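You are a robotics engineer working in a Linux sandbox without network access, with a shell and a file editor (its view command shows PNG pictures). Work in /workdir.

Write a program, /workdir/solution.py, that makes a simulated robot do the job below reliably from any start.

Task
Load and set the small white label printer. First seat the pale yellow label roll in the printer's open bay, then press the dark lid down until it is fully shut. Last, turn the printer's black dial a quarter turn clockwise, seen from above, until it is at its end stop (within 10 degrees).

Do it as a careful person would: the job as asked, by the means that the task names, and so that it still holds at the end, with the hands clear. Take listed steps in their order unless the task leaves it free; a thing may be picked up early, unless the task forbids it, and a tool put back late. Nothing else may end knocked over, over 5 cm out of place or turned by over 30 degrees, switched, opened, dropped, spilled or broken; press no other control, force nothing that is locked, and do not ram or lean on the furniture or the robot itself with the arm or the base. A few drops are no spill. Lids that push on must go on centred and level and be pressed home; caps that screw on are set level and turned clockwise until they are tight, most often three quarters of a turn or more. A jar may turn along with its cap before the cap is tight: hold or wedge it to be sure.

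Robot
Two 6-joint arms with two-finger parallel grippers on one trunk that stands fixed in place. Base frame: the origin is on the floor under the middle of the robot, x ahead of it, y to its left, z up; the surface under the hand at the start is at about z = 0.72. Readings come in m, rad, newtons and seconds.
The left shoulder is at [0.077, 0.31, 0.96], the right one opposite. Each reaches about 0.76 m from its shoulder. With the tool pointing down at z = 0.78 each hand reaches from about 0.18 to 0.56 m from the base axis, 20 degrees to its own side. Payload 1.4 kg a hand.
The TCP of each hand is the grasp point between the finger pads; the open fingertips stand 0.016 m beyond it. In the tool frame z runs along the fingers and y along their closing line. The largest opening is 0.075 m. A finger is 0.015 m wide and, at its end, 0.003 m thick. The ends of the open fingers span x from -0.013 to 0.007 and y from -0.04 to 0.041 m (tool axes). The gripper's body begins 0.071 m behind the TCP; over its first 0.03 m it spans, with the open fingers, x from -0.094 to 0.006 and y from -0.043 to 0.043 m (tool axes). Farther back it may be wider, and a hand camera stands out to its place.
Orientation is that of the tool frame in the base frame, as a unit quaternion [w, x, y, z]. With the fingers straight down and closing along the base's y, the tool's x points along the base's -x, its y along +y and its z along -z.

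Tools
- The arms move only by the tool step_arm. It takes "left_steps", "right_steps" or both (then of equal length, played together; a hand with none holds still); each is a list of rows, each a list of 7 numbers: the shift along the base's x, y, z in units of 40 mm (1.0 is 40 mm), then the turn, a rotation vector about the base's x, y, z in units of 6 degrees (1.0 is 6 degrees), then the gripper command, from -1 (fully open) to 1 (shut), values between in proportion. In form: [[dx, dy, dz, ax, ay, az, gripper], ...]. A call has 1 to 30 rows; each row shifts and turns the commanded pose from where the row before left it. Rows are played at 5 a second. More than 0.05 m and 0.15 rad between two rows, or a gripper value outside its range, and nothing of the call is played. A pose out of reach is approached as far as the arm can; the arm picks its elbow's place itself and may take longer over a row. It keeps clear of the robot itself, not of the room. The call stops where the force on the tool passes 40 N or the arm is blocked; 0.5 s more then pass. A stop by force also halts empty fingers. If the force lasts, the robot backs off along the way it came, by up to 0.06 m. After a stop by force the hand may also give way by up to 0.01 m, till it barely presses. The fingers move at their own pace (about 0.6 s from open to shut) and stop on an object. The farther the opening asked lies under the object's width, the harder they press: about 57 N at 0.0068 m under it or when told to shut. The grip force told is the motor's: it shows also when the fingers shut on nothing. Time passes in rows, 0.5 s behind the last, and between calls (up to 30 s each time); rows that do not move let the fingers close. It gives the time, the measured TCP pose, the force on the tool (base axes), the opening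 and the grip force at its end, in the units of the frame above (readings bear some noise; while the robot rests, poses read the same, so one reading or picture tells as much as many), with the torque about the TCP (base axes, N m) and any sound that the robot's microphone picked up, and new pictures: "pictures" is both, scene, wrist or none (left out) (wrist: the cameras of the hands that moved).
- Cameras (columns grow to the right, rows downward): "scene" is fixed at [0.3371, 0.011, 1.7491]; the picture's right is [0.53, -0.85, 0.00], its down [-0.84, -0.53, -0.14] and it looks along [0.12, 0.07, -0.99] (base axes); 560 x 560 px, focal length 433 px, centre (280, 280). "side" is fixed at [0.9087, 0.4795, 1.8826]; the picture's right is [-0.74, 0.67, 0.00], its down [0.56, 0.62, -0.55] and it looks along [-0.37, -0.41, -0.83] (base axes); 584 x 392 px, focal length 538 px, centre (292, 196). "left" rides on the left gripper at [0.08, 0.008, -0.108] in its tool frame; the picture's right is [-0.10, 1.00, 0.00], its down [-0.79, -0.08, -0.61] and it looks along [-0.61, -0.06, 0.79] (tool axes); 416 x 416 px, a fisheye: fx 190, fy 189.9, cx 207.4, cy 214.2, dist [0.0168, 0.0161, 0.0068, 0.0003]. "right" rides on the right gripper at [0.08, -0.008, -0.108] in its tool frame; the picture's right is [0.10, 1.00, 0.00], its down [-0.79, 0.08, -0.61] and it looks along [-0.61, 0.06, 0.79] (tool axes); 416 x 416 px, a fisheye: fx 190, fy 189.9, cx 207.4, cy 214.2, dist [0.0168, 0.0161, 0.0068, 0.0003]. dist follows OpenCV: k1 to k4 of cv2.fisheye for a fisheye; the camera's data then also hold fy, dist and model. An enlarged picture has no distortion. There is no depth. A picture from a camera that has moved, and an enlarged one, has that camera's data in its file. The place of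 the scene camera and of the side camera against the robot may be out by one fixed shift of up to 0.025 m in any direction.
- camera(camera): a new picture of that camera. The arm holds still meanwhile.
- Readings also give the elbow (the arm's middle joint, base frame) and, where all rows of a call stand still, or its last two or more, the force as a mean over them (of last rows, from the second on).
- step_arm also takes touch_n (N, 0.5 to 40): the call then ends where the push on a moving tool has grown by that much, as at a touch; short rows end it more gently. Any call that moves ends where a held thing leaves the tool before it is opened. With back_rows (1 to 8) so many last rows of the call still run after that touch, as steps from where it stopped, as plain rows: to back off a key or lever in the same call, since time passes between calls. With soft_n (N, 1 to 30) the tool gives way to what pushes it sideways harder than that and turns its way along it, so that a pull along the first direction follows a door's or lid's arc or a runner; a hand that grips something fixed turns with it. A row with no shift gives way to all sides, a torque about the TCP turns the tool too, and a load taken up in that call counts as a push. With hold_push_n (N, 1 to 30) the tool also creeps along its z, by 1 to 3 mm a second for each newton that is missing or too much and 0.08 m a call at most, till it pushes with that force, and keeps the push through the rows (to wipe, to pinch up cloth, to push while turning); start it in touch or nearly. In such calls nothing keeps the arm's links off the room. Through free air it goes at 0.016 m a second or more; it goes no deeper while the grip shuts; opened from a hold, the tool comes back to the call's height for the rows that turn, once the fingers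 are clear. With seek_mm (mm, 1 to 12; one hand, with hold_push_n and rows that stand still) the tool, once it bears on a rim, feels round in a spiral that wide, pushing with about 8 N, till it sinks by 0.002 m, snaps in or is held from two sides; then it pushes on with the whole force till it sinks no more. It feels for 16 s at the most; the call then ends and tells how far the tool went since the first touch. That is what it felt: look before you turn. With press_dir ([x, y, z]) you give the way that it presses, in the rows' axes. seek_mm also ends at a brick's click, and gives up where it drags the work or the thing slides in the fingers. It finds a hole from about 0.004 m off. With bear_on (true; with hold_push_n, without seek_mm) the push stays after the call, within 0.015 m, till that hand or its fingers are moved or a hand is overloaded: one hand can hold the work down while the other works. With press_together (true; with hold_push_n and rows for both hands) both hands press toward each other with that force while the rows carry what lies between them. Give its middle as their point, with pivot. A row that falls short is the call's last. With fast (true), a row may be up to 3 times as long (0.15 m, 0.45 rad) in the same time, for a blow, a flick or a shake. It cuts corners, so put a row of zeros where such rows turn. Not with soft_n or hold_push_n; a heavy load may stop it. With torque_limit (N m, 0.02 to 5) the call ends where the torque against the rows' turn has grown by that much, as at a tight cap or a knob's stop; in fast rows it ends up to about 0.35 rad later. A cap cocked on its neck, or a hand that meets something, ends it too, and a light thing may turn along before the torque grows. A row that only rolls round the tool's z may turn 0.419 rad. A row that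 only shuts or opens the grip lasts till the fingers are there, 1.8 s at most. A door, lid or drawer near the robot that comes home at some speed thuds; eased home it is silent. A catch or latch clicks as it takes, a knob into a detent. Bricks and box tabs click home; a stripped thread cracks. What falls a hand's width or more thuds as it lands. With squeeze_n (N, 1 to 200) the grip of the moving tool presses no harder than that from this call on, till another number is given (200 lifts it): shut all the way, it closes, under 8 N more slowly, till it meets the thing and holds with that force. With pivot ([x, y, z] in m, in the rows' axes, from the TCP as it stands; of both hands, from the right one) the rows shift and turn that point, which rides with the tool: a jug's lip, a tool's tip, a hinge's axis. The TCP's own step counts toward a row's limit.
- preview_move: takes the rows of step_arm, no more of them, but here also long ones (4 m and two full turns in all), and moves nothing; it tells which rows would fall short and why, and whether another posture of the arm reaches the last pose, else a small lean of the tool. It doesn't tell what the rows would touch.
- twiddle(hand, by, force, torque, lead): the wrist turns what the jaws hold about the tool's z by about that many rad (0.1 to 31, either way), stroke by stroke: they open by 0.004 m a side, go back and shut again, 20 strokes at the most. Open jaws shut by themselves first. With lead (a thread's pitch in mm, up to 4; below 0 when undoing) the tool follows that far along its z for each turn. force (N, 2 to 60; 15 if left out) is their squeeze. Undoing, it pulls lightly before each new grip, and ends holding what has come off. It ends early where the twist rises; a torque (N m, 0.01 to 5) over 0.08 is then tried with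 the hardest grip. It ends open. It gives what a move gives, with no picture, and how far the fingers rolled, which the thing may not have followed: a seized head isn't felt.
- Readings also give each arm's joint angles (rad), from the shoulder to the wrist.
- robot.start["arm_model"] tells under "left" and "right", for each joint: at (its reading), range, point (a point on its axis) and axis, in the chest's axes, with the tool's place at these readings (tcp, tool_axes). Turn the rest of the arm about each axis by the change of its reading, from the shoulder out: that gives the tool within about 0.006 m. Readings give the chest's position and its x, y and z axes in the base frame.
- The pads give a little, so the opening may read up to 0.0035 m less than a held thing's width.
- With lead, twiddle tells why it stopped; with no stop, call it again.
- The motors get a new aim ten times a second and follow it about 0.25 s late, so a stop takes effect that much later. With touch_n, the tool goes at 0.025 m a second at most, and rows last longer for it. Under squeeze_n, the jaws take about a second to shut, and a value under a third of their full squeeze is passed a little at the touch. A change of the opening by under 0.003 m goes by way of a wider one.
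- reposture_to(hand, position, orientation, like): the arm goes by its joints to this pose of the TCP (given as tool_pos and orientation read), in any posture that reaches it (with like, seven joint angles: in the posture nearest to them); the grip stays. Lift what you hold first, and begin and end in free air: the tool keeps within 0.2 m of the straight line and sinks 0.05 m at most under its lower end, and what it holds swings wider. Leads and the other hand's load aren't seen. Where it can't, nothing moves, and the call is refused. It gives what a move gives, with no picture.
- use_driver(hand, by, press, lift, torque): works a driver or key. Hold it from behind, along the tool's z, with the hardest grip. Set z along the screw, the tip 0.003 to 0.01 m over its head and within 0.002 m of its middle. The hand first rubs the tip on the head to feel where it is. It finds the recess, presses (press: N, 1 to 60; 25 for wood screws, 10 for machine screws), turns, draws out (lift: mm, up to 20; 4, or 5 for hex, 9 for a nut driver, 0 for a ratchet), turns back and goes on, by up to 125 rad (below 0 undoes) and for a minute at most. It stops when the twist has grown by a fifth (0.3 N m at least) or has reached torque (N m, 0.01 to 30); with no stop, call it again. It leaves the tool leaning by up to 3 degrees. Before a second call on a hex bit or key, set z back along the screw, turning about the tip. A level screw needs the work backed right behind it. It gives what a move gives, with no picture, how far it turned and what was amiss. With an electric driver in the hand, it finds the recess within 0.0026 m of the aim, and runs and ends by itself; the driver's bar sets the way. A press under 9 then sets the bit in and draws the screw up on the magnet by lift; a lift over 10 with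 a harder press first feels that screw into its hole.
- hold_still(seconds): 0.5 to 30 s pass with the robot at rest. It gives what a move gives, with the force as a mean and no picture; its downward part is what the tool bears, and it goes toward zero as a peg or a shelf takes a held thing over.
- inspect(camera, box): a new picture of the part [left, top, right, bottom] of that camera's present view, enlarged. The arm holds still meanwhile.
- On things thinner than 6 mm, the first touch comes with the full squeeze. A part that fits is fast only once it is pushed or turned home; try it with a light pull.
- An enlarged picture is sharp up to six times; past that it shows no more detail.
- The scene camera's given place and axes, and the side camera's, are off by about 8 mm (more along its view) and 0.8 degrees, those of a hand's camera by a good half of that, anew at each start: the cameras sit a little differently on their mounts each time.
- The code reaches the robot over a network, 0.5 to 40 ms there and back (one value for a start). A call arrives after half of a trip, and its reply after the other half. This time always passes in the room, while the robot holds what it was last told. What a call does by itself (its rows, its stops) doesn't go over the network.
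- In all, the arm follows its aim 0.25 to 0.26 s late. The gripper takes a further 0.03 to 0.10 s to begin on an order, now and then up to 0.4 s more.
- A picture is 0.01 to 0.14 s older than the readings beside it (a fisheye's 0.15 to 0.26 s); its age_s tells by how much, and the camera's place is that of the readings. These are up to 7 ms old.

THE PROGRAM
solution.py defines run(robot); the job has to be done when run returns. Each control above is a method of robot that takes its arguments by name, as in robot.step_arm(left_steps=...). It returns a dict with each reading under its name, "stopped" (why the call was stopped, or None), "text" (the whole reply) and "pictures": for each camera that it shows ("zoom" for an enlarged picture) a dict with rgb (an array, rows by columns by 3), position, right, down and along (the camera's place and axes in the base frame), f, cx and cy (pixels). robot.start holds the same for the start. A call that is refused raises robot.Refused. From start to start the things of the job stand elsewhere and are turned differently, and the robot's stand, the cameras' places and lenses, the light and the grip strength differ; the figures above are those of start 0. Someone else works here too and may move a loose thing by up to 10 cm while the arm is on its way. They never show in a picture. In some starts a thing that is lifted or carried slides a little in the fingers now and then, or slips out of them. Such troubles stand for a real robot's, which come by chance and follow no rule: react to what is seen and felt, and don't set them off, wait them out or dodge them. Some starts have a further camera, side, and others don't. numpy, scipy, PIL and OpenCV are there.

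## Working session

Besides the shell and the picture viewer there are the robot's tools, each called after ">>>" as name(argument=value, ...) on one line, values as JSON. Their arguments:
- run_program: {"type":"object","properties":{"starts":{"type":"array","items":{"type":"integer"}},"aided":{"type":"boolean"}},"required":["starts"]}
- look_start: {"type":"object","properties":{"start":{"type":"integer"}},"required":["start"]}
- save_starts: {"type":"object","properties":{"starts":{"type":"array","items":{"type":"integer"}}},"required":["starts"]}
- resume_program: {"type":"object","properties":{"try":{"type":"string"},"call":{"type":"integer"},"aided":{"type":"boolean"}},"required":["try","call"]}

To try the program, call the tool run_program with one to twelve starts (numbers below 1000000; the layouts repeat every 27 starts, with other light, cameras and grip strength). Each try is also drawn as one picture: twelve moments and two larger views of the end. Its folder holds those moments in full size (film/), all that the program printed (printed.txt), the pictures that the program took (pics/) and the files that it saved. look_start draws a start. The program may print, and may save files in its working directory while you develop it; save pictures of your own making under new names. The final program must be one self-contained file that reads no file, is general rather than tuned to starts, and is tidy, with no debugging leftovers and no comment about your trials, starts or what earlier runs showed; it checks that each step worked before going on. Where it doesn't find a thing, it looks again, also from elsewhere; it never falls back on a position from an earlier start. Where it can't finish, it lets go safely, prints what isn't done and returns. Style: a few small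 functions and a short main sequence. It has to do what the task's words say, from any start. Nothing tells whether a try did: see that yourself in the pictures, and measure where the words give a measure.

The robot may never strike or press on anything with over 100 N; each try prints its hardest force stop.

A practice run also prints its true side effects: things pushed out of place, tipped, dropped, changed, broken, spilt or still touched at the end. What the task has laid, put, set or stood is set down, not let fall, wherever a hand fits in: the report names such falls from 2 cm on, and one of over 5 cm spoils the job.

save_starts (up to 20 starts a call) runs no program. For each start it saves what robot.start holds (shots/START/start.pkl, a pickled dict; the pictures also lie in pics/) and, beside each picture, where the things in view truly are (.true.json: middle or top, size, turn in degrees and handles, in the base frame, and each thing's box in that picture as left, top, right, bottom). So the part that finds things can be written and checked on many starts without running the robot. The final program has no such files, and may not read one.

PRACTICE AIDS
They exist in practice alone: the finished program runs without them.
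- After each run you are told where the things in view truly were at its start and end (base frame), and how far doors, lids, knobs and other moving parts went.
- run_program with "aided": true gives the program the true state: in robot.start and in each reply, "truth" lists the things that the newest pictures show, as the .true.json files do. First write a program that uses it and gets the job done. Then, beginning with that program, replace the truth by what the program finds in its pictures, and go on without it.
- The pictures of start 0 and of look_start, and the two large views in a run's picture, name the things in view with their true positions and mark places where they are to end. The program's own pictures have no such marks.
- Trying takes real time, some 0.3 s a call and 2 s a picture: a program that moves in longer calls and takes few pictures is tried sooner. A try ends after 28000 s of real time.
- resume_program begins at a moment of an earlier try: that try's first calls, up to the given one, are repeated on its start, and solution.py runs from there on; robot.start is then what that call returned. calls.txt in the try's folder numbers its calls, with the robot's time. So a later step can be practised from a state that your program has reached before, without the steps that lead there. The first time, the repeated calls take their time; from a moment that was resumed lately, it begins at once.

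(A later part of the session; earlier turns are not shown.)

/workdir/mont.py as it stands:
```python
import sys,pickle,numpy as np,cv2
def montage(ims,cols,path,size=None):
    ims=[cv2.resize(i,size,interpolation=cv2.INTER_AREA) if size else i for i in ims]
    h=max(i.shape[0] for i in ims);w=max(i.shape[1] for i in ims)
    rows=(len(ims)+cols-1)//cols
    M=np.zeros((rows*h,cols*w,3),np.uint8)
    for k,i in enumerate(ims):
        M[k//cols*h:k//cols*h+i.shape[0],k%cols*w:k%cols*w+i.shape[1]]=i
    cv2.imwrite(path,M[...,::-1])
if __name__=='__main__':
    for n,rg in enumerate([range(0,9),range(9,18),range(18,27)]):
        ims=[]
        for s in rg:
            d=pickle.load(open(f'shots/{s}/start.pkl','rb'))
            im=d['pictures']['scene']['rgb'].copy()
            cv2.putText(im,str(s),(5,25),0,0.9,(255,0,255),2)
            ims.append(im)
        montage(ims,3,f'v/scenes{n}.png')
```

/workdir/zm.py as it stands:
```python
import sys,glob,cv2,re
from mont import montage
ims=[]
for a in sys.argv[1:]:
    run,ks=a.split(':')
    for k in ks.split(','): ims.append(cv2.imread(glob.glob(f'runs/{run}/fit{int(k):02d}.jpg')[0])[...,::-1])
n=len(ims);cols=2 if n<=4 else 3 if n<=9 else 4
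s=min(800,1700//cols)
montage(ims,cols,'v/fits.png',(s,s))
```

>>> run_program(starts=[4,31,36,29,11,12,14,20], aided=true)

```text
start 4: the program ran to its end; ended at 242 s after 91 calls; force stops 0; side effects: none; picture: runs/015_start4/film.png
truly, at the start (base frame, m): label roll middle [0.567, 0.134, 0.742], turned 117.0 degrees; label roll bay top [0.571, -0.147, 0.732], turned -135.0 degrees; label roll lid middle [0.616, -0.191, 0.855], turned to 105.0 degrees (shut 0.0, open 105.0); price dial middle [0.525, -0.066, 0.777], turned to -30.0 degrees (shut -60.0, open 60.0); print key middle [0.479, -0.108, 0.777], slid to -0.0 (shut 0.0, open 0.002); parcel middle [0.453, -0.339, 0.755], turned -138.0 degrees; price label printer middle [0.546, -0.121, 0.759], turned -135.0 degrees; marker pen middle [0.323, -0.429, 0.729], turned -60.0 degrees; price label printer cord middle [0.61, -0.215, 0.751]; pen pot middle [0.405, -0.515, 0.769], turned -135.0 degrees; price label printer plug middle [0.629, -0.261, 0.741], turned -135.0 degrees
truly, at the end (base frame, m): label roll middle [0.571, -0.147, 0.754], turned 7.0 degrees; label roll lid middle [0.569, -0.144, 0.801], turned to -0.0 degrees (shut 0.0, open 105.0); price dial middle [0.525, -0.066, 0.777], turned to 58.1 degrees (shut -60.0, open 60.0); marker pen middle [0.323, -0.429, 0.729], turned -60.0 degrees; parcel middle [0.453, -0.339, 0.755], turned -138.0 degrees; pen pot middle [0.405, -0.515, 0.769], turned -135.0 degrees; print key middle [0.479, -0.108, 0.777], slid to -0.0 (shut 0.0, open 0.002); empty tape core middle [0.545, -0.474, 0.73], turned -135.0 degrees; price label printer middle [0.546, -0.121, 0.759], turned -135.0 degrees
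truly, parts that move: label roll lid turns from 0 (shut) to 105 (open) degrees: 105 at the start, -0 to 105 on the way, -0 at the end; price dial turns from -60 (shut) to 60 (open) degrees: -30 at the start, -30 to 60 on the way, 58.1 at the end; print key slides from 0 (shut) to 2 (open) mm: -0 at the start, -0 to -0 on the way, -0 at the end; spray bottle trigger turns from 0 (shut) to 20 (open) degrees: -0 at the start, -0 to -0 on the way, -0 at the end; sealer arm turns from -18 (shut) to 0 (open) degrees: -18 at the start, -18 to -18 on the way, -18 at the end

start 31: the program ran to its end; ended at 259 s after 94 calls; force stops 0; side effects: none; picture: runs/015_start31/film.png
truly, at the start (base frame, m): label roll middle [0.567, 0.134, 0.742], turned 117.0 degrees; label roll bay top [0.571, -0.147, 0.732], turned -135.0 degrees; label roll lid middle [0.616, -0.191, 0.855], turned to 105.0 degrees (shut 0.0, open 105.0); price dial middle [0.525, -0.066, 0.777], turned to -30.0 degrees (shut -60.0, open 60.0); print key middle [0.479, -0.108, 0.777], slid to -0.0 (shut 0.0, open 0.002); parcel middle [0.453, -0.339, 0.755], turned -138.0 degrees; price label printer middle [0.546, -0.121, 0.759], turned -135.0 degrees; marker pen middle [0.323, -0.429, 0.729], turned -60.0 degrees; price label printer plug middle [0.629, -0.261, 0.741], turned -135.0 degrees
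truly, at the end (base frame, m): label roll middle [0.572, -0.145, 0.754], turned 10.0 degrees; label roll bay top [0.571, -0.147, 0.732], turned -135.0 degrees; label roll lid middle [0.569, -0.144, 0.801], turned to -0.0 degrees (shut 0.0, open 105.0); price dial middle [0.525, -0.066, 0.777], turned to 58.5 degrees (shut -60.0, open 60.0); marker pen middle [0.323, -0.429, 0.729], turned -60.0 degrees; parcel middle [0.453, -0.339, 0.755], turned -138.0 degrees; pen pot middle [0.405, -0.515, 0.769], turned -135.0 degrees; print key middle [0.479, -0.108, 0.777], slid to -0.0 (shut 0.0, open 0.002); empty tape core middle [0.545, -0.474, 0.73], turned -135.0 degrees; price label printer middle [0.546, -0.121, 0.759], turned -135.0 degrees
truly, parts that move: label roll lid turns from 0 (shut) to 105 (open) degrees: 105 at the start, -0 to 105 on the way, -0 at the end; price dial turns from -60 (shut) to 60 (open) degrees: -30 at the start, -30 to 60 on the way, 58.5 at the end; print key slides from 0 (shut) to 2 (open) mm: -0 at the start, -0 to -0 on the way, -0 at the end; spray bottle trigger turns from 0 (shut) to 20 (open) degrees: -0 at the start, -0 to -0 on the way, -0 at the end; sealer arm turns from -18 (shut) to 0 (open) degrees: -18 at the start, -18 to -18 on the way, -18 at the end
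Trouble: the roll is not where it was

start 36: the program ran to its end; ended at 228 s after 53 calls; force stops 0; side effects: none; picture: runs/015_start36/film.png
truly, at the start (base frame, m): label roll middle [0.527, 0.053, 0.742], turned -159.0 degrees; label roll bay top [0.607, -0.112, 0.732], turned -135.0 degrees; label roll lid middle [0.651, -0.156, 0.855], turned to 105.0 degrees (shut 0.0, open 105.0); price dial middle [0.561, -0.03, 0.777], turned to -30.0 degrees (shut -60.0, open 60.0); print key middle [0.514, -0.073, 0.777], slid to -0.0 (shut 0.0, open 0.002); parcel middle [0.488, -0.304, 0.755], turned -138.0 degrees; marker pen middle [0.359, -0.394, 0.729], turned -60.0 degrees; price label printer middle [0.581, -0.086, 0.759], turned -135.0 degrees; pen pot middle [0.44, -0.479, 0.769], turned -135.0 degrees; price label printer cord middle [0.645, -0.18, 0.751]
truly, at the end (base frame, m): label roll middle [0.544, 0.147, 0.742], turned -152.0 degrees; label roll bay top [0.607, -0.112, 0.732], turned -135.0 degrees; label roll lid middle [0.651, -0.156, 0.855], turned to 105.0 degrees (shut 0.0, open 105.0); price dial middle [0.561, -0.03, 0.777], turned to -30.0 degrees (shut -60.0, open 60.0); marker pen middle [0.359, -0.394, 0.729], turned -60.0 degrees; parcel middle [0.488, -0.304, 0.755], turned -138.0 degrees; pen pot middle [0.44, -0.479, 0.769], turned -135.0 degrees; print key middle [0.514, -0.073, 0.777], slid to -0.0 (shut 0.0, open 0.002); empty tape core middle [0.58, -0.438, 0.73], turned -135.0 degrees
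truly, parts that move: label roll lid turns from 0 (shut) to 105 (open) degrees: 105 at the start, 105 to 105 on the way, 105 at the end; price dial turns from -60 (shut) to 60 (open) degrees: -30 at the start, -30 to -30 on the way, -30 at the end; print key slides from 0 (shut) to 2 (open) mm: -0 at the start, -0 to -0 on the way, -0 at the end
Trouble: the roll is not where it was
Trouble: the roll slipped out of the fingers
Trouble: the right arm cannot reach that far
Trouble: the right arm cannot reach that far
Trouble: the right arm cannot reach that far
Trouble: the right arm cannot reach that far
Trouble: the right arm cannot reach that far
Trouble: the right arm cannot reach that far
Not done: seating the roll, shutting the lid, turning the dial.

start 29: the program ran to its end; ended at 189 s after 71 calls; force stops 0; side effects: none; picture: runs/015_start29/film.png
truly, at the start (base frame, m): label roll middle [0.705, 0.166, 0.742], turned -119.0 degrees; label roll bay top [0.607, -0.041, 0.732], turned -135.0 degrees; label roll lid middle [0.651, -0.085, 0.855], turned to 105.0 degrees (shut 0.0, open 105.0); price dial middle [0.561, 0.04, 0.777], turned to -30.0 degrees (shut -60.0, open 60.0); print key middle [0.514, -0.002, 0.777], slid to -0.0 (shut 0.0, open 0.002); parcel middle [0.488, -0.233, 0.755], turned -138.0 degrees; marker pen middle [0.359, -0.323, 0.729], turned -60.0 degrees; price label printer middle [0.581, -0.015, 0.759], turned -135.0 degrees; pen pot middle [0.44, -0.409, 0.769], turned -135.0 degrees
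truly, at the end (base frame, m): label roll middle [0.606, -0.04, 0.754], turned -151.0 degrees; label roll lid middle [0.604, -0.038, 0.801], turned to -0.0 degrees (shut 0.0, open 105.0); price dial middle [0.561, 0.04, 0.777], turned to 57.6 degrees (shut -60.0, open 60.0); marker pen middle [0.359, -0.323, 0.729], turned -60.0 degrees; pen pot middle [0.44, -0.409, 0.769], turned -135.0 degrees; parcel middle [0.488, -0.233, 0.755], turned -138.0 degrees; till zero key middle [0.355, -0.68, 0.823], slid to -0.0 (shut 0.0, open 0.002); empty tape core middle [0.58, -0.368, 0.73], turned -135.0 degrees; till one key middle [0.377, -0.702, 0.823], slid to -0.0 (shut 0.0, open 0.002); embossing lever middle [0.592, -0.507, 0.797], turned to -30.0 degrees (shut -30.0, open 0.0); till cash key middle [0.313, -0.723, 0.823], slid to -0.0 (shut 0.0, open 0.002); till two key middle [0.356, -0.723, 0.823], slid to -0.0 (shut 0.0, open 0.002)
truly, parts that move: label roll lid turns from 0 (shut) to 105 (open) degrees: 105 at the start, -0 to 105 on the way, -0 at the end; price dial turns from -60 (shut) to 60 (open) degrees: -30 at the start, -32.8 to 60 on the way, 57.6 at the end; print key slides from 0 (shut) to 2 (open) mm: -0 at the start, -0 to -0 on the way, -0 at the end; till one key slides from 0 (shut) to 2 (open) mm: -0 at the start, -0 to -0 on the way, -0 at the end; embossing lever turns from -30 (shut) to 0 (open) degrees: -30 at the start, -30 to -30 on the way, -30 at the end; till cash key slides from 0 (shut) to 2 (open) mm: -0 at the start, -0 to -0 on the way, -0 at the end; spray bottle trigger turns from 0 (shut) to 20 (open) degrees: -0 at the start, -0 to -0 on the way, -0 at the end; till zero key slides from 0 (shut) to 2 (open) mm: -0 at the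 start, -0 to -0 on the way, -0 at the end

start 11: the program ran to its end; ended at 179 s after 69 calls; force stops 0; side effects: none; picture: runs/015_start11/film.png
truly, at the start (base frame, m): label roll middle [0.564, 0.233, 0.742], turned -92.0 degrees; label roll bay top [0.571, -0.076, 0.732], turned -135.0 degrees; label roll lid middle [0.616, -0.121, 0.855], turned to 105.0 degrees (shut 0.0, open 105.0); price dial middle [0.525, 0.005, 0.777], turned to -30.0 degrees (shut -60.0, open 60.0); print key middle [0.479, -0.037, 0.777], slid to -0.0 (shut 0.0, open 0.002); parcel middle [0.453, -0.269, 0.755], turned -138.0 degrees; marker pen middle [0.323, -0.358, 0.729], turned -60.0 degrees; price label printer middle [0.546, -0.05, 0.759], turned -135.0 degrees; pen pot middle [0.405, -0.444, 0.769], turned -135.0 degrees; price label printer plug middle [0.629, -0.191, 0.741], turned -135.0 degrees; empty tape core middle [0.545, -0.403, 0.73], turned -135.0 degrees
truly, at the end (base frame, m): label roll middle [0.578, -0.079, 0.754], turned -126.0 degrees; label roll bay top [0.571, -0.076, 0.732], turned -135.0 degrees; label roll lid middle [0.569, -0.073, 0.801], turned to -0.0 degrees (shut 0.0, open 105.0); price dial middle [0.525, 0.005, 0.777], turned to 56.9 degrees (shut -60.0, open 60.0); marker pen middle [0.323, -0.358, 0.729], turned -60.0 degrees; pen pot middle [0.405, -0.444, 0.769], turned -135.0 degrees; parcel middle [0.453, -0.269, 0.755], turned -138.0 degrees; empty tape core middle [0.545, -0.403, 0.73], turned -135.0 degrees; embossing lever middle [0.557, -0.542, 0.797], turned to -30.0 degrees (shut -30.0, open 0.0); till zero key middle [0.32, -0.716, 0.823], slid to -0.0 (shut 0.0, open 0.002); print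 key middle [0.479, -0.037, 0.777], slid to -0.0 (shut 0.0, open 0.002)
truly, parts that move: label roll lid turns from 0 (shut) to 105 (open) degrees: 105 at the start, -0 to 105 on the way, -0 at the end; price dial turns from -60 (shut) to 60 (open) degrees: -30 at the start, -30 to 60 on the way, 56.9 at the end; print key slides from 0 (shut) to 2 (open) mm: -0 at the start, -0 to -0 on the way, -0 at the end; embossing lever turns from -30 (shut) to 0 (open) degrees: -30 at the start, -30 to -30 on the way, -30 at the end; till zero key slides from 0 (shut) to 2 (open) mm: -0 at the start, -0 to -0 on the way, -0 at the end; spray bottle trigger turns from 0 (shut) to 20 (open) degrees: -0 at the start, -0 to -0 on the way, -0 at the end; sealer arm turns from -18 (shut) to 0 (open) degrees: -18 at the start, -18 to -18 on the way, -18 at the end

start 12: the program ran to its end; ended at 180 s after 68 calls; force stops 0; side effects: none; picture: runs/015_start12/film.png
truly, at the start (base frame, m): label roll middle [0.567, 0.236, 0.742], turned 115.0 degrees; label roll bay top [0.571, -0.076, 0.732], turned -135.0 degrees; label roll lid middle [0.616, -0.121, 0.855], turned to 105.0 degrees (shut 0.0, open 105.0); price dial middle [0.525, 0.005, 0.777], turned to -30.0 degrees (shut -60.0, open 60.0); print key middle [0.479, -0.037, 0.777], slid to -0.0 (shut 0.0, open 0.002); parcel middle [0.453, -0.269, 0.755], turned -138.0 degrees; price label printer middle [0.546, -0.051, 0.759], turned -135.0 degrees; marker pen middle [0.323, -0.358, 0.729], turned -60.0 degrees; price label printer cord middle [0.61, -0.145, 0.751]; pen pot middle [0.404, -0.444, 0.769], turned -135.0 degrees
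truly, at the end (base frame, m): label roll middle [0.572, -0.076, 0.754], turned 78.0 degrees; label roll bay top [0.571, -0.076, 0.732], turned -135.0 degrees; label roll lid middle [0.569, -0.073, 0.801], turned to -0.0 degrees (shut 0.0, open 105.0); price dial middle [0.525, 0.005, 0.777], turned to 60.0 degrees (shut -60.0, open 60.0); marker pen middle [0.323, -0.358, 0.729], turned -60.0 degrees; pen pot middle [0.404, -0.444, 0.769], turned -135.0 degrees; parcel middle [0.453, -0.269, 0.755], turned -138.0 degrees; empty tape core middle [0.544, -0.403, 0.73], turned -135.0 degrees; embossing lever middle [0.557, -0.543, 0.797], turned to -30.0 degrees (shut -30.0, open 0.0); till zero key middle [0.32, -0.716, 0.823], slid to -0.0 (shut 0.0, open 0.002); print key middle [0.479, -0.037, 0.777], slid to -0.0 (shut 0.0, open 0.002)
truly, parts that move: label roll lid turns from 0 (shut) to 105 (open) degrees: 105 at the start, -0 to 105 on the way, -0 at the end; price dial turns from -60 (shut) to 60 (open) degrees: -30 at the start, -30 to 60 on the way, 60 at the end; print key slides from 0 (shut) to 2 (open) mm: -0 at the start, -0 to -0 on the way, -0 at the end; embossing lever turns from -30 (shut) to 0 (open) degrees: -30 at the start, -30 to -30 on the way, -30 at the end; till zero key slides from 0 (shut) to 2 (open) mm: -0 at the start, -0 to -0 on the way, -0 at the end; spray bottle trigger turns from 0 (shut) to 20 (open) degrees: -0 at the start, -0 to -0 on the way, -0 at the end

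start 14: the program ran to its end; ended at 175 s after 67 calls; force stops 0; side effects: none; picture: runs/015_start14/film.png
truly, at the start (base frame, m): label roll middle [0.537, 0.145, 0.742], turned 124.0 degrees; label roll bay top [0.501, -0.076, 0.732], turned -135.0 degrees; label roll lid middle [0.545, -0.121, 0.855], turned to 105.0 degrees (shut 0.0, open 105.0); price dial middle [0.455, 0.005, 0.777], turned to -30.0 degrees (shut -60.0, open 60.0); print key middle [0.408, -0.037, 0.777], slid to -0.0 (shut 0.0, open 0.002); parcel middle [0.382, -0.269, 0.755], turned -138.0 degrees; price label printer middle [0.475, -0.05, 0.759], turned -135.0 degrees; marker pen middle [0.253, -0.358, 0.729], turned -60.0 degrees; price label printer cord middle [0.539, -0.145, 0.751]; price label printer plug middle [0.558, -0.191, 0.741], turned -135.0 degrees; pen pot middle [0.334, -0.444, 0.769], turned -135.0 degrees; empty tape core middle [0.474, -0.403, 0.73], turned -135.0 degrees; memo block middle [0.536, -0.352, 0.731], turned -138.0 degrees; memo block middle [0.6, -0.288, 0.731], turned -131.0 degrees
truly, at the end (base frame, m): label roll middle [0.503, -0.078, 0.754], turned 98.0 degrees; label roll lid middle [0.498, -0.073, 0.801], turned to -0.0 degrees (shut 0.0, open 105.0); price dial middle [0.455, 0.005, 0.777], turned to 60.0 degrees (shut -60.0, open 60.0); marker pen middle [0.253, -0.358, 0.729], turned -60.0 degrees; pen pot middle [0.334, -0.444, 0.769], turned -135.0 degrees; parcel middle [0.382, -0.269, 0.755], turned -138.0 degrees; empty tape core middle [0.474, -0.403, 0.73], turned -135.0 degrees; embossing lever middle [0.486, -0.542, 0.797], turned to -30.0 degrees (shut -30.0, open 0.0); memo block middle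 [0.536, -0.352, 0.731], turned -138.0 degrees; print key middle [0.408, -0.037, 0.777], slid to -0.0 (shut 0.0, open 0.002); embossing press middle [0.476, -0.532, 0.743], turned -135.0 degrees; price label printer plug middle [0.558, -0.191, 0.741], turned -135.0 degrees; till zero key middle [0.249, -0.716, 0.823], slid to -0.0 (shut 0.0, open 0.002); price label printer cord middle [0.539, -0.145, 0.751]; price label printer middle [0.475, -0.05, 0.759], turned -135.0 degrees
truly, parts that move: label roll lid turns from 0 (shut) to 105 (open) degrees: 105 at the start, -0 to 105 on the way, -0 at the end; price dial turns from -60 (shut) to 60 (open) degrees: -30 at the start, -30.1 to 60 on the way, 60 at the end; print key slides from 0 (shut) to 2 (open) mm: -0 at the start, -0 to -0 on the way, -0 at the end; embossing lever turns from -30 (shut) to 0 (open) degrees: -30 at the start, -30 to -30 on the way, -30 at the end; till zero key slides from 0 (shut) to 2 (open) mm: -0 at the start, -0 to -0 on the way, -0 at the end; sealer arm turns from -18 (shut) to 0 (open) degrees: -18 at the start, -18 to -18 on the way, -18 at the end

start 20: the program ran to its end; ended at 324 s after 59 calls; force stops 0; side effects: none; picture: runs/015_start20/film.png
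truly, at the start (base frame, m): label roll middle [0.616, 0.223, 0.742], turned -86.0 degrees; label roll bay top [0.536, -0.041, 0.732], turned -135.0 degrees; label roll lid middle [0.58, -0.085, 0.855], turned to 105.0 degrees (shut 0.0, open 105.0); price dial middle [0.49, 0.04, 0.777], turned to -30.0 degrees (shut -60.0, open 60.0); parcel middle [0.417, -0.233, 0.755], turned -138.0 degrees; print key middle [0.443, -0.002, 0.777], slid to -0.0 (shut 0.0, open 0.002); marker pen middle [0.288, -0.323, 0.729], turned -60.0 degrees; price label printer middle [0.51, -0.015, 0.759], turned -135.0 degrees; pen pot middle [0.369, -0.409, 0.769], turned -135.0 degrees; price label printer plug middle [0.594, -0.155, 0.741], turned -135.0 degrees; empty tape core middle [0.509, -0.368, 0.73], turned -135.0 degrees; memo block middle [0.571, -0.317, 0.731], turned -138.0 degrees; memo block middle [0.635, -0.253, 0.731], turned -131.0 degrees
truly, at the end (base frame, m): label roll middle [0.538, -0.041, 0.754], turned -122.0 degrees; label roll bay top [0.536, -0.041, 0.732], turned -135.0 degrees; label roll lid middle [0.58, -0.085, 0.855], turned to 105.0 degrees (shut 0.0, open 105.0); price dial middle [0.49, 0.04, 0.777], turned to -30.0 degrees (shut -60.0, open 60.0); marker pen middle [0.288, -0.323, 0.729], turned -60.0 degrees; pen pot middle [0.369, -0.409, 0.769], turned -135.0 degrees; parcel middle [0.417, -0.233, 0.755], turned -138.0 degrees; empty tape core middle [0.509, -0.368, 0.73], turned -135.0 degrees; embossing lever middle [0.521, -0.507, 0.797], turned to -30.0 degrees (shut -30.0, open 0.0); till zero key middle [0.284, -0.68, 0.823], slid to -0.0 (shut 0.0, open 0.002); till one key middle [0.306, -0.702, 0.823], slid to -0.0 (shut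 0.0, open 0.002); embossing press middle [0.511, -0.497, 0.743], turned -135.0 degrees; memo block middle [0.571, -0.317, 0.731], turned -138.0 degrees; till cash key middle [0.242, -0.723, 0.823], slid to -0.0 (shut 0.0, open 0.002); till two key middle [0.286, -0.723, 0.823], slid to -0.0 (shut 0.0, open 0.002); till four key middle [0.328, -0.724, 0.823], slid to -0.0 (shut 0.0, open 0.002)
truly, parts that move: label roll lid turns from 0 (shut) to 105 (open) degrees: 105 at the start, 105 to 105 on the way, 105 at the end; price dial turns from -60 (shut) to 60 (open) degrees: -30 at the start, -30 to -30 on the way, -30 at the end; print key slides from 0 (shut) to 2 (open) mm: -0 at the start, -0 to -0 on the way, -0 at the end; embossing lever turns from -30 (shut) to 0 (open) degrees: -30 at the start, -30 to -30 on the way, -30 at the end; till cash key slides from 0 (shut) to 2 (open) mm: -0 at the start, -0 to -0 on the way, -0 at the end; spray bottle trigger turns from 0 (shut) to 20 (open) degrees: -0 at the start, -0 to -0 on the way, -0 at the end; till zero key slides from 0 (shut) to 2 (open) mm: -0 at the start, -0 to -0 on the way, -0 at the end; till one key slides from 0 (shut) to 2 (open) mm: -0 at the start, -0 to -0 on the way, -0 at the end
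Trouble: neither hand can get at the roll
Trouble: neither hand can get at the roll
Trouble: neither hand can get at the roll
Trouble: the right arm cannot reach that far
Trouble: the roll is not where it was
Trouble: neither hand can get at the roll
Trouble: the roll is not where it was
Not done: seating the roll, shutting the lid, turning the dial.
```

```bash
cd /workdir; cut -c1-330 runs/015_start36/log.txt | sed -n '1,200p' | grep -n '' | sed -n '14,75p' | cut -c1-300 | grep -v 'overview\|TRUE right'
```

```text
14:  sighted [ 0.5836 -0.0893  0.72  ] dz -0.0007 skew [-0.6  0.5  3.3]
15:  plan right bay room 0.0062 tilt 40 heading -8 radial 37 slack 0.030 0.014 [-0.005   0.0425  0.0345] turn 10
16:   mv r t 26.4 [0.5284 0.0499 0.8758] err [-0.9 -1.7 -3.5] [-0.4  0.2 -0.6] lag [0 0 0 0 0 0] F [-2.7 -2.9 -0.9] M [ 0.   -0.06 -0.05] w 0.075 0.1 slack 0.031  
18:  find#5 roll q 0.73 [0.5268 0.0526 0.7404] yaw 0.0 nh 1 f 190 cpu 0.5
19:  plan right bay room 0.0062 tilt 40 heading -8 radial 37 slack 0.032 0.014 [-0.005   0.0425  0.0345] turn 10
20:   mv r t 29.5 [0.5258 0.0517 0.8122] err [-1.  -0.9  5. ] [-0.6 -0.2  0.2] lag [0 0 0 0 0 0] F [-3.3 -2.4  0.3] M [-0.05  0.01 -0.03] w 0.075 0.0 slack 0.030  
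22:  find#6 roll q 0.15 [0.5461 0.049  0.7351] yaw -0.0 nh 1 f 190 cpu 0.5
23:Trouble: the roll is not where it was
24:   mv r t 32.2 [0.5371 0.0629 0.8839] err [ -1.5  -0.7 -11.4] [-0.9  0.9 -0.1] lag [0 0 0 0 0 0] F [ 2.9  2.5 -1.1] M [-0.01  0.05  0.05] w 0.075 0.2 slack 0.029  
25:   mv r t 36.5 [ 0.2498 -0.3302  1.0171] err [-0.2 -0.2 -2.9] [-0.3  0.6 -0.1] lag [0 0 0 0 0 0] F [ 0.4  1.1 -1.5] M [-0.01  0.01 -0.05] w 0.075 0.0 slack 0.149  
26:   TRUE scene [(' roll', [0.529, 0.123, 0.742], -161.0, 0), ('l lid', 105.0), (' dial', -30.0)]
27:  find#7 printer q 0.78 [ 0.5589 -0.0748  0.7187] yaw -135.0 nh 18 f 637 cpu 4.9
29:  find#9 roll q 0.00 [ 0.5731 -0.1219  0.7524] yaw 0.0 nh 1 f 1812 cpu 0.8
30:  find#10 roll q 0.67 [0.5066 0.1356 0.7412] yaw 0.0 nh 1 f 637 cpu 1.5
31:SURVEY read_roll (array([-0.1119, -0.1864,  0.0225]), 135, False)
32:  plan left bay room 0.0052 tilt 46 heading -20 radial -20 slack 0.202 0.013 [0.     0.0395 0.0345] turn 0
33:  plan right bay room 0.0083 tilt 36 heading 44 radial 44 slack 0.019 0.021 [-0.005   0.0395  0.0345] turn 10
34:   mv r t 51.9 [ 0.5134 -0.0339  0.8829] err [-0.5 -3.5 -9.1] [-1.2  1.9 -0.4] lag [0 0 0 0 0 0] F [ 4.8  4.  -1. ] M [-0.02  0.12  0.04] w 0.075 0.0 slack 0.000  
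36:  find#11 printer q 0.72 [ 0.5655 -0.1064  0.6981] yaw -135.2 nh 1 f 190 cpu 2.0
37:  sighted [ 0.5754 -0.0972  0.72  ] dz 0.0215 skew [-2.8  0.3  6.9]
38:  plan right bay room 0.0068 tilt 40 heading 42 radial 42 slack 0.037 0.015 [-0.005   0.0425  0.0345] turn 10
39:   mv r t 59.3 [0.5235 0.1146 0.8853] err [0.2 0.7 5.9] [ 0.8 -0.7 -0.3] lag [0 0 0 0 0 0] F [-6.2 -4.4 -0.8] M [ 0.03 -0.02 -0.04] w 0.075 0.1 slack 0.035  
41:  find#12 roll q 0.50 [0.5308 0.1315 0.7536] yaw 0.0 nh 1 f 190 cpu 0.5
42:  plan right bay room 0.0068 tilt 40 heading 58 radial 43 slack 0.020 0.015 [-0.005   0.0425  0.0345] turn 10
43:   mv r t 62.8 [0.5293 0.1305 0.8249] err [-1.5 -1.   4.4] [ 0.1  0.1 -0.5] lag [0 0 0 0 0 0] F [-7.  -4.8  0.3] M [-0.05  0.08 -0.09] w 0.075 0.0 slack 0.034  
45:  find#13 roll q 0.38 [0.5304 0.1261 0.7588] yaw 0.0 nh 1 f 190 cpu 0.5
46:  plan right bay room 0.0068 tilt 40 heading 57 radial 42 slack 0.024 0.015 [-0.005   0.0425  0.0345] turn 10
47:   mv r t 65.8 [0.5289 0.1286 0.7814] err [-1.5  2.5  5.8] [ 0.9 -0.   0. ] lag [0 0 0 0 0 0] F [-2.6 -1.6  0.9] M [ 0.02  0.05 -0.01] w 0.075 0.0 slack 0.026  
48:   mv r t 66.9 [0.5311 0.1258 0.777 ] err [ 0.7 -0.3  1.4] [-0.1 -0.4 -0.4] lag [ 1 -2 -5 -1  0  0] F [-4.4 -2.7  2.4] M [0.04 0.04 0.01] w 0.075 0.0 slack 0.025  
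50:  find#14 roll q 0.26 [0.5325 0.1226 0.7611] yaw -0.0 nh 1 f 190 cpu 0.5
51:   mv r t 69.4 [0.5324 0.1256 0.7776] err [ 2.  -0.5  2. ] [-0.1 -0.4 -0.4] lag [ 1 -2 -5 -1  0  0] F [-6.8 -5.5  0.9] M [ 0.03 -0.09 -0.04] w 0.0525 58.7 slack 0.024  
52:   mv r t 71.1 [0.5384 0.13   0.8096] err [ -4.2  -6.9 -23.4] [-1.9  1.4 -0.4] lag [ 1 -2 -5 -1  0  0] F [ 2.3  1.6 -2.6] M [ 0.03 -0.02 -0.03] w 0.0525 59.4 slack 0.024  
53:   mv r t 73.3 [0.5497 0.0711 0.8925] err [0. 0. 0.] [0. 0. 0.] lag [0 0 0 0 0 0] F [-4.3 -4.1 -0.5] M [-0.01  0.02 -0.06] w 0.0 45.2 slack 0.051 stopped in row 9 (right hand): the held thing left the tool; the commanded pose is now the measured one ['heard: thud']
54:Trouble: the roll slipped out of the fingers
55:   mv r t 77.8 [ 0.2516 -0.3297  1.0184] err [ 1.6  0.3 -1.6] [0.4 0.3 0.1] lag [0 0 0 0 0 0] F [ 0.4  1.  -1.1] M [ 0.   -0.02 -0.1 ] w 0.0 45.1 slack 0.166  
56:   TRUE scene [(' roll', [0.544, 0.147, 0.742], -152.0, 0), ('l lid', 105.0), (' dial', -30.0)]
57:  find#15 printer q 0.77 [ 0.5589 -0.0749  0.7185] yaw -135.0 nh 18 f 637 cpu 4.8
59:  find#17 roll q 0.00 [ 0.5735 -0.1215  0.7526] yaw -0.0 nh 1 f 1812 cpu 0.8
60:  find#18 roll q 0.74 [0.5215 0.1591 0.7413] yaw 0.0 nh 1 f 637 cpu 1.4
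61:SURVEY read_roll (array([-0.1391, -0.1925,  0.0225]), 135, False)
62:  plan left bay room 0.0052 tilt 46 heading -17 radial -17 slack 0.195 0.013 [0.     0.0395 0.0345] turn 0
63:  plan right bay room 0.0060 tilt 42 heading 60 radial 45 slack 0.014 0.022 [-0.005   0.0425  0.0345] turn 10
64:  plan left front room 0.0120 tilt 28 heading -17 radial -17 slack 0.126 0.145 [ 0.     -0.165   0.0225] turn 0
65:  plan right front room 0.0087 tilt 44 heading 60 radial 45 slack 0.021 0.019 [-0.005  -0.156   0.0225] turn 10
66:  plan left bay room 0.0052 tilt 46 heading -34 radial -34 slack 0.216 0.013 [0.     0.0395 0.0345] turn 0
67:  plan right bay room 0.0069 tilt 40 heading 42 radial 42 slack 0.145 0.018 [-0.005   0.0425  0.0345] turn 10
68:   mv r t 97.9 [ 0.5124 -0.0359  0.8931] err [0. 0. 0.] [0. 0. 0.] lag [0 0 0 0 0 0] F [-1.3 -1.5  1.1] M [0.02 0.11 0.07] w 0.0748 0.0 slack 0.000  ['right hand out of reach, approached as far as the arm can: row 14 (row 14: joint 4 at its end (1 is at the shoulder); short by 0.005 m and 0.017 r
69:Trouble: the right arm cannot reach that far
70:   mv r t 101.7 [ 0.2508 -0.3266  1.0175] err [ 0.8  3.4 -2.5] [ 0.3 -0.4 -1. ] lag [0 0 0 0 0 0] F [ 0.6  0.7 -2.1] M [-0.02 -0.02 -0.03] w 0.0748 0.1 slack 0.168  
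71:   TRUE scene [(' roll', [0.544, 0.147, 0.742], -152.0, 0), ('l lid', 105.0), (' dial', -30.0)]
72:  find#19 printer q 0.77 [ 0.5589 -0.0748  0.7186] yaw -135.0 nh 18 f 637 cpu 4.9
74:  find#21 roll q 0.00 [ 0.573  -0.122   0.7525] yaw 0.0 nh 1 f 1812 cpu 0.8
75:  find#22 roll q 0.74 [0.5215 0.1591 0.7413] yaw 0.0 nh 1 f 637 cpu 1.4
```

```bash
cd /workdir; grep -v '^   mv\|plan' runs/015_start20/log.txt | cut -c1-130 | head -60
```

```text
   TRUE scene [(' roll', [0.616, 0.223, 0.742], -86.0, 0), ('l lid', 105.0), (' dial', -30.0)]
  find#0 printer q 0.33 [ 0.6768 -0.2466  0.7175] yaw 139.2 nh 18 f 609 cpu 5.2
  find#1 printer q 0.28 [ 0.6837 -0.2347  0.7121] yaw 134.9 nh 18 f 609 cpu 4.4
  overview#2 scene [ 0.6766 -0.2481  0.7175] yaw 139.2 LID 1.75 2.15
  find#3 roll q 0.10 [ 0.5953 -0.2719  0.7533] yaw 0.0 nh 1 f 1845 cpu 0.9
  find#4 roll q 0.81 [0.6255 0.2199 0.745 ] yaw 0.0 nh 1 f 609 cpu 1.4
SURVEY read_roll (array([ 0.3443, -0.321 ,  0.0225]), -139, False)
Trouble: neither hand can get at the roll
   TRUE scene [(' roll', [0.616, 0.223, 0.742], -86.0, 0), ('l lid', 105.0), (' dial', -30.0)]
  find#5 printer q 0.33 [ 0.6769 -0.2462  0.7191] yaw 139.2 nh 18 f 609 cpu 5.7
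  find#6 printer q 0.28 [ 0.6217 -0.1484  0.714 ] yaw 33.8 nh 18 f 609 cpu 4.6
  overview#7 scene [ 0.6875 -0.2409  0.7151] yaw 140.8 LID 1.95 2.17
  find#8 roll q 0.09 [ 0.6446 -0.2322  0.7481] yaw -0.0 nh 1 f 1835 cpu 0.8
  find#9 roll q 0.81 [0.6255 0.2202 0.7433] yaw 0.0 nh 1 f 609 cpu 1.4
SURVEY read_roll (array([ 0.3392, -0.3183,  0.0225]), -141, False)
Trouble: neither hand can get at the roll
   TRUE scene [(' roll', [0.616, 0.223, 0.742], -86.0, 0), ('l lid', 105.0), (' dial', -30.0)]
  find#10 printer q 0.33 [ 0.6769 -0.2464  0.7184] yaw 139.2 nh 18 f 609 cpu 5.6
  find#11 printer q 0.28 [ 0.6835 -0.2346  0.7131] yaw 134.8 nh 18 f 609 cpu 4.4
  overview#12 scene [ 0.6849 -0.2399  0.7128] yaw 139.3 LID 1.96 2.16
  find#13 roll q 0.10 [ 0.6435 -0.2316  0.7474] yaw 0.0 nh 1 f 1845 cpu 0.9
  find#14 roll q 0.80 [0.6256 0.2204 0.7417] yaw 0.0 nh 1 f 609 cpu 1.4
SURVEY read_roll (array([ 0.3449, -0.3105,  0.0225]), -139, False)
Trouble: neither hand can get at the roll
   TRUE scene [(' roll', [0.616, 0.223, 0.742], -86.0, 0), ('l lid', 105.0), (' dial', -30.0)]
  find#15 printer q 0.33 [ 0.6769 -0.2464  0.7182] yaw 139.2 nh 18 f 609 cpu 5.2
  find#16 printer q 0.28 [ 0.6218 -0.1487  0.7132] yaw 33.7 nh 18 f 609 cpu 4.3
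   TRUE side [(' roll', [0.616, 0.223, 0.742], -86.0, 0), ('l lid', 105.0), (' dial', -30.0)]
  find#17 printer q 0.69 [ 0.5292 -0.0523  0.7273] yaw -134.5 nh 18 f 538 cpu 5.0
  overview#18 side [ 0.5302 -0.0404  0.736 ] yaw -134.7 LID 0.79 3.02
  find#19 roll q 0.04 [ 0.5826 -0.0514  0.7749] yaw 0.0 nh 1 f 1759 cpu 0.5
  find#20 roll q 0.73 [0.6348 0.2015 0.7593] yaw 0.0 nh 1 f 538 cpu 1.6
SURVEY read_roll (array([-0.2454, -0.096 ,  0.0225]), 135, False)
   TRUE left [(' roll', [0.616, 0.223, 0.742], -86.0, 0), ('l lid', 105.0), (' dial', -30.0), ('inter', [0.51, -0.015, 0.759], -13
  find#21 printer q 0.52 [ 0.5163 -0.0255  0.7229] yaw -136.8 nh 1 f 190 cpu 2.1
  sighted [ 0.5112 -0.0224  0.72  ] dz -0.0015 skew [-0.2  2.  -2.2]
   TRUE left [(' roll', [0.616, 0.223, 0.742], -86.0, 0), ('l lid', 105.0), (' dial', -30.0), ('inter', [0.51, -0.015, 0.759], -13
  find#22 roll q 0.56 [0.6171 0.2235 0.7431] yaw 0.0 nh 1 f 190 cpu 1.4
   TRUE left [(' roll', [0.616, 0.223, 0.742], -86.0, 0), ('l lid', 105.0), (' dial', -30.0), ('inter', [0.51, -0.015, 0.759], -13
  find#23 roll q 0.64 [0.6176 0.2233 0.7428] yaw 0.0 nh 1 f 190 cpu 1.4
   TRUE left [(' roll', [0.616, 0.223, 0.742], -86.0, 0), ('l lid', 105.0), (' dial', -30.0), ('inter', [0.51, -0.015, 0.759], -13
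  find#24 roll q 0.50 [0.618  0.2227 0.7432] yaw -0.0 nh 1 f 190 cpu 0.5
   TRUE left [(' roll', [0.515, -0.022, 0.861], -122.0, 1), ('l lid', 105.0), (' dial', -30.0), ('inter', [0.51, -0.015, 0.759], -
  held#25 share 0.83 [-0.1 -0.4  0.1  0.6  0.4 -0.1]
  held#26 share 0.83 [-0.1 -0.4  0.1  0.6  0.4 -0.1]
  held#27 share 0.45 [-1.4  1.3 -6.7  0.2 -0.4  0.2]
  find#28 printer q 0.47 [ 0.512  -0.0226  0.7225] yaw -134.9 nh 1 f 190 cpu 1.0
  sighted [ 0.5107 -0.022   0.72  ] dz -0.0041 skew [-0.2  2.4 -2.4]
   TRUE scene [(' roll', [0.538, -0.041, 0.754], -122.0, 0), ('l lid', 105.0), (' dial', -30.0)]
  find#29 printer q 0.32 [ 0.6768 -0.2465  0.718 ] yaw 139.2 nh 18 f 609 cpu 5.8
  find#30 printer q 0.27 [ 0.6202 -0.1469  0.7213] yaw 33.0 nh 18 f 609 cpu 4.9
   TRUE side [(' roll', [0.538, -0.041, 0.754], -122.0, 0), ('l lid', 105.0), (' dial', -30.0)]
  find#31 printer q 0.69 [ 0.5288 -0.0534  0.7265] yaw -134.5 nh 18 f 538 cpu 5.4
  overview#32 side [ 0.5302 -0.0402  0.7361] yaw -134.8 LID 1.02 3.78
  find#33 roll q 0.23 [ 0.5582 -0.065   0.7721] yaw 0.0 nh 1 f 1759 cpu 1.0
  find#34 roll q 0.29 [0.5202 0.039  0.7544] yaw -0.0 nh 1 f 538 cpu 1.8
  find#35 roll q 0.04 [0.4725 0.0356 0.8038] yaw -0.0 nh 1 f 1759 cpu 1.5
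  find#36 roll q 0.09 [ 0.5669 -0.0525  0.7777] yaw 72.6 nh 6 f 1759 cpu 1.1
  find#37 roll q 0.51 [0.5052 0.0371 0.7618] yaw -7.1 nh 6 f 538 cpu 2.7
SURVEY read_roll (array([-0.0372, -0.0722,  0.026 ]), 128, True)
```

```bash
cd /workdir; python zm.py 015_start20:0,18,33,37
```

```text
(no output)
```

View /workdir/v/fits.png

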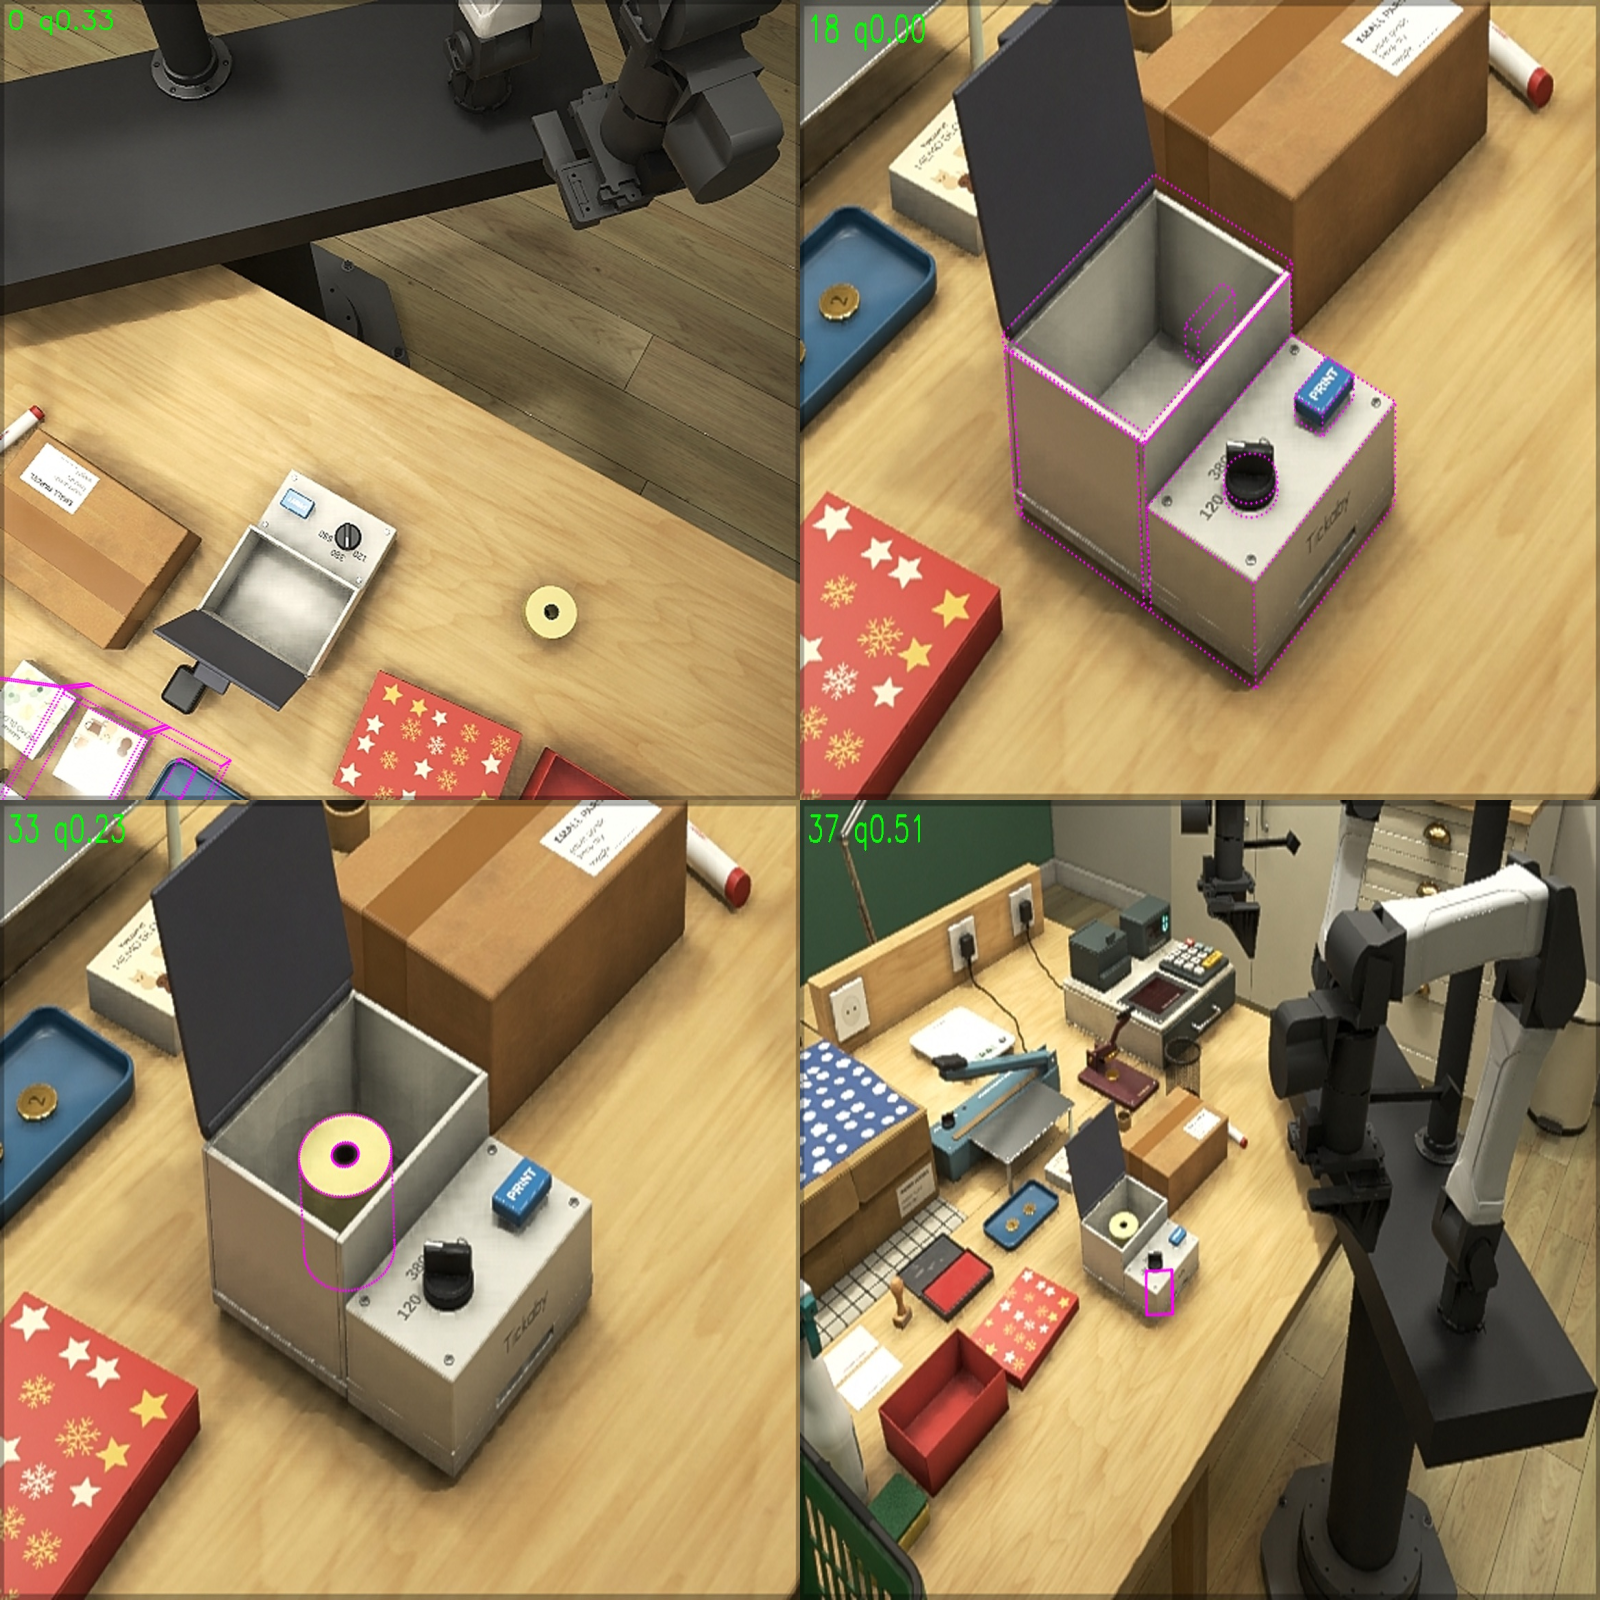

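```bash
cd /workdir; cat dev.py; cat t12.py; ls runs/015_start20/pics | head -12; cat runs/015_start20/pics/*scene.json | head -c 600; echo; grep -h 'printer q.*nh 18' runs/01[1-5]*/log.txt | awk '{print $4}' | sort | uniq -c | tr '\n' ' '
```

```text
from core import *
import pickle,time
from mont import montage
def overlay(view,model,pose,scale=2,col=(255,0,255),im=None):
    if im is None:
        im=view.rgb.copy();im[view.open==0]*=0.7
        im=cv2.resize(im.astype(np.uint8),None,fx=scale,fy=scale,interpolation=cv2.INTER_CUBIC)
    p,_=model.contours(view.eye_in(pose))
    for u,v in (view.project(apply(pose,p))+.5)*scale-.5:
        if abs(u)<5000 and abs(v)<5000: cv2.circle(im,(int(round(u*8)),int(round(v*8))),7,col,-1,cv2.LINE_AA,3)
    return im
def toolpose(r,s):
    q=r[s+'_orientation'];T=np.eye(4);T[:3,:3]=Rotation.from_quat([*q[1:],q[0]]).as_matrix();T[:3,3]=r[s+'_tool_pos'];return T
def show6(T):
    return '%s mm %s deg'%(np.round(T[:3,3]*1000,1),np.round(np.degrees(Rotation.from_matrix(T[:3,:3]).as_rotvec()),1))
def true_printer(T):
    t=T['price label printer'];return frame([*t['centre'][:2],.72],z=t['yaw'])
def V(p):return View(p,camera_pose(p))
import sys,pickle,time,glob,json
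import full
from full import *
log=[]
_f=full.find
def f(view,model,spots,headings,spread,count=4):
    t=time.process_time();p,q=_f(view,model,spots,headings,spread,count);log.append('%.2f/%.1fs'%(q,time.process_time()-t));return p,q
full.find=f
for s in map(int,sys.argv[2:]):
    st=pickle.load(open(f'shots/{s}/start.pkl','rb'))
    T={}
    for fn in glob.glob(f'shots/{s}/**/*.true.json',recursive=True):
        d=json.load(open(fn))
        for t in (d if isinstance(d,list) else d.get('things',d)): T[t['name']]=t
    tp=frame([*T['price label printer']['centre'][:2],.72],z=T['price label printer']['yaw'])
    pic=st['pictures'].get(sys.argv[1])
    if pic is None: continue
    log.clear();t=time.process_time()
    try:
        o=overview(None,View(pic,camera_pose(pic)),None)
        r=read_roll(o)
        print(s,'lid',o.lid,np.round(between(tp,o.printer)*(1000,1000,1000,57,57,57)),np.round((r.pose[:3,3]-apply(np.linalg.inv(tp),T['label roll']['centre']))*1000),r.lying,log,'%.1f'%(time.process_time()-t))
    except Trouble as e: print(s,e,log)
000_left.json
000_left.png
000_right.json
000_right.png
000_scene.json
000_scene.png
000_side.json
000_side.png
004_scene.json
004_scene.png
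005_zoom.json
005_zoom.png
{"position": [0.6179, 0.0606, 1.6908], "right": [0.2536, 0.9673, 0.0], "down": [0.931, -0.2441, -0.2713], "along": [-0.2625, 0.0688, -0.9625], "f": 609.8, "cx": 280.0, "cy": 280.0, "age_s": 0.016}{"position": [0.6179, 0.0606, 1.6908], "right": [0.2536, 0.9673, 0.0], "down": [0.931, -0.2441, -0.2713], "along": [-0.2625, 0.0688, -0.9625], "f": 609.8, "cx": 280.0, "cy": 280.0, "age_s": 0.031}{"position": [0.6179, 0.0606, 1.6908], "right": [0.2536, 0.9673, 0.0], "down": [0.931, -0.2441, -0.2713], "along": [-0.2625, 0.0688, -0.9625], "f": 609.8, "cx": 280.0, "cy": 280.0, "age_s": 0.042}{"position":
      1 0.12       7 0.13       5 0.17       4 0.18       5 0.19       5 0.20       1 0.21       1 0.23       5 0.24       5 0.25       1 0.26       1 0.27       7 0.28       2 0.29       3 0.32       7 0.33       3 0.34       1 0.35       2 0.36       1 0.37       2 0.40       1 0.44       1 0.45       1 0.46       2 0.49       1 0.50       4 0.51       3 0.65       3 0.66       2 0.67       7 0.68      16 0.69      16 0.70      30 0.71      13 0.72       5 0.73       4 0.74       1 0.75       5 0.76      13 0.77       9 0.78       1 0.79       3 0.80 
```

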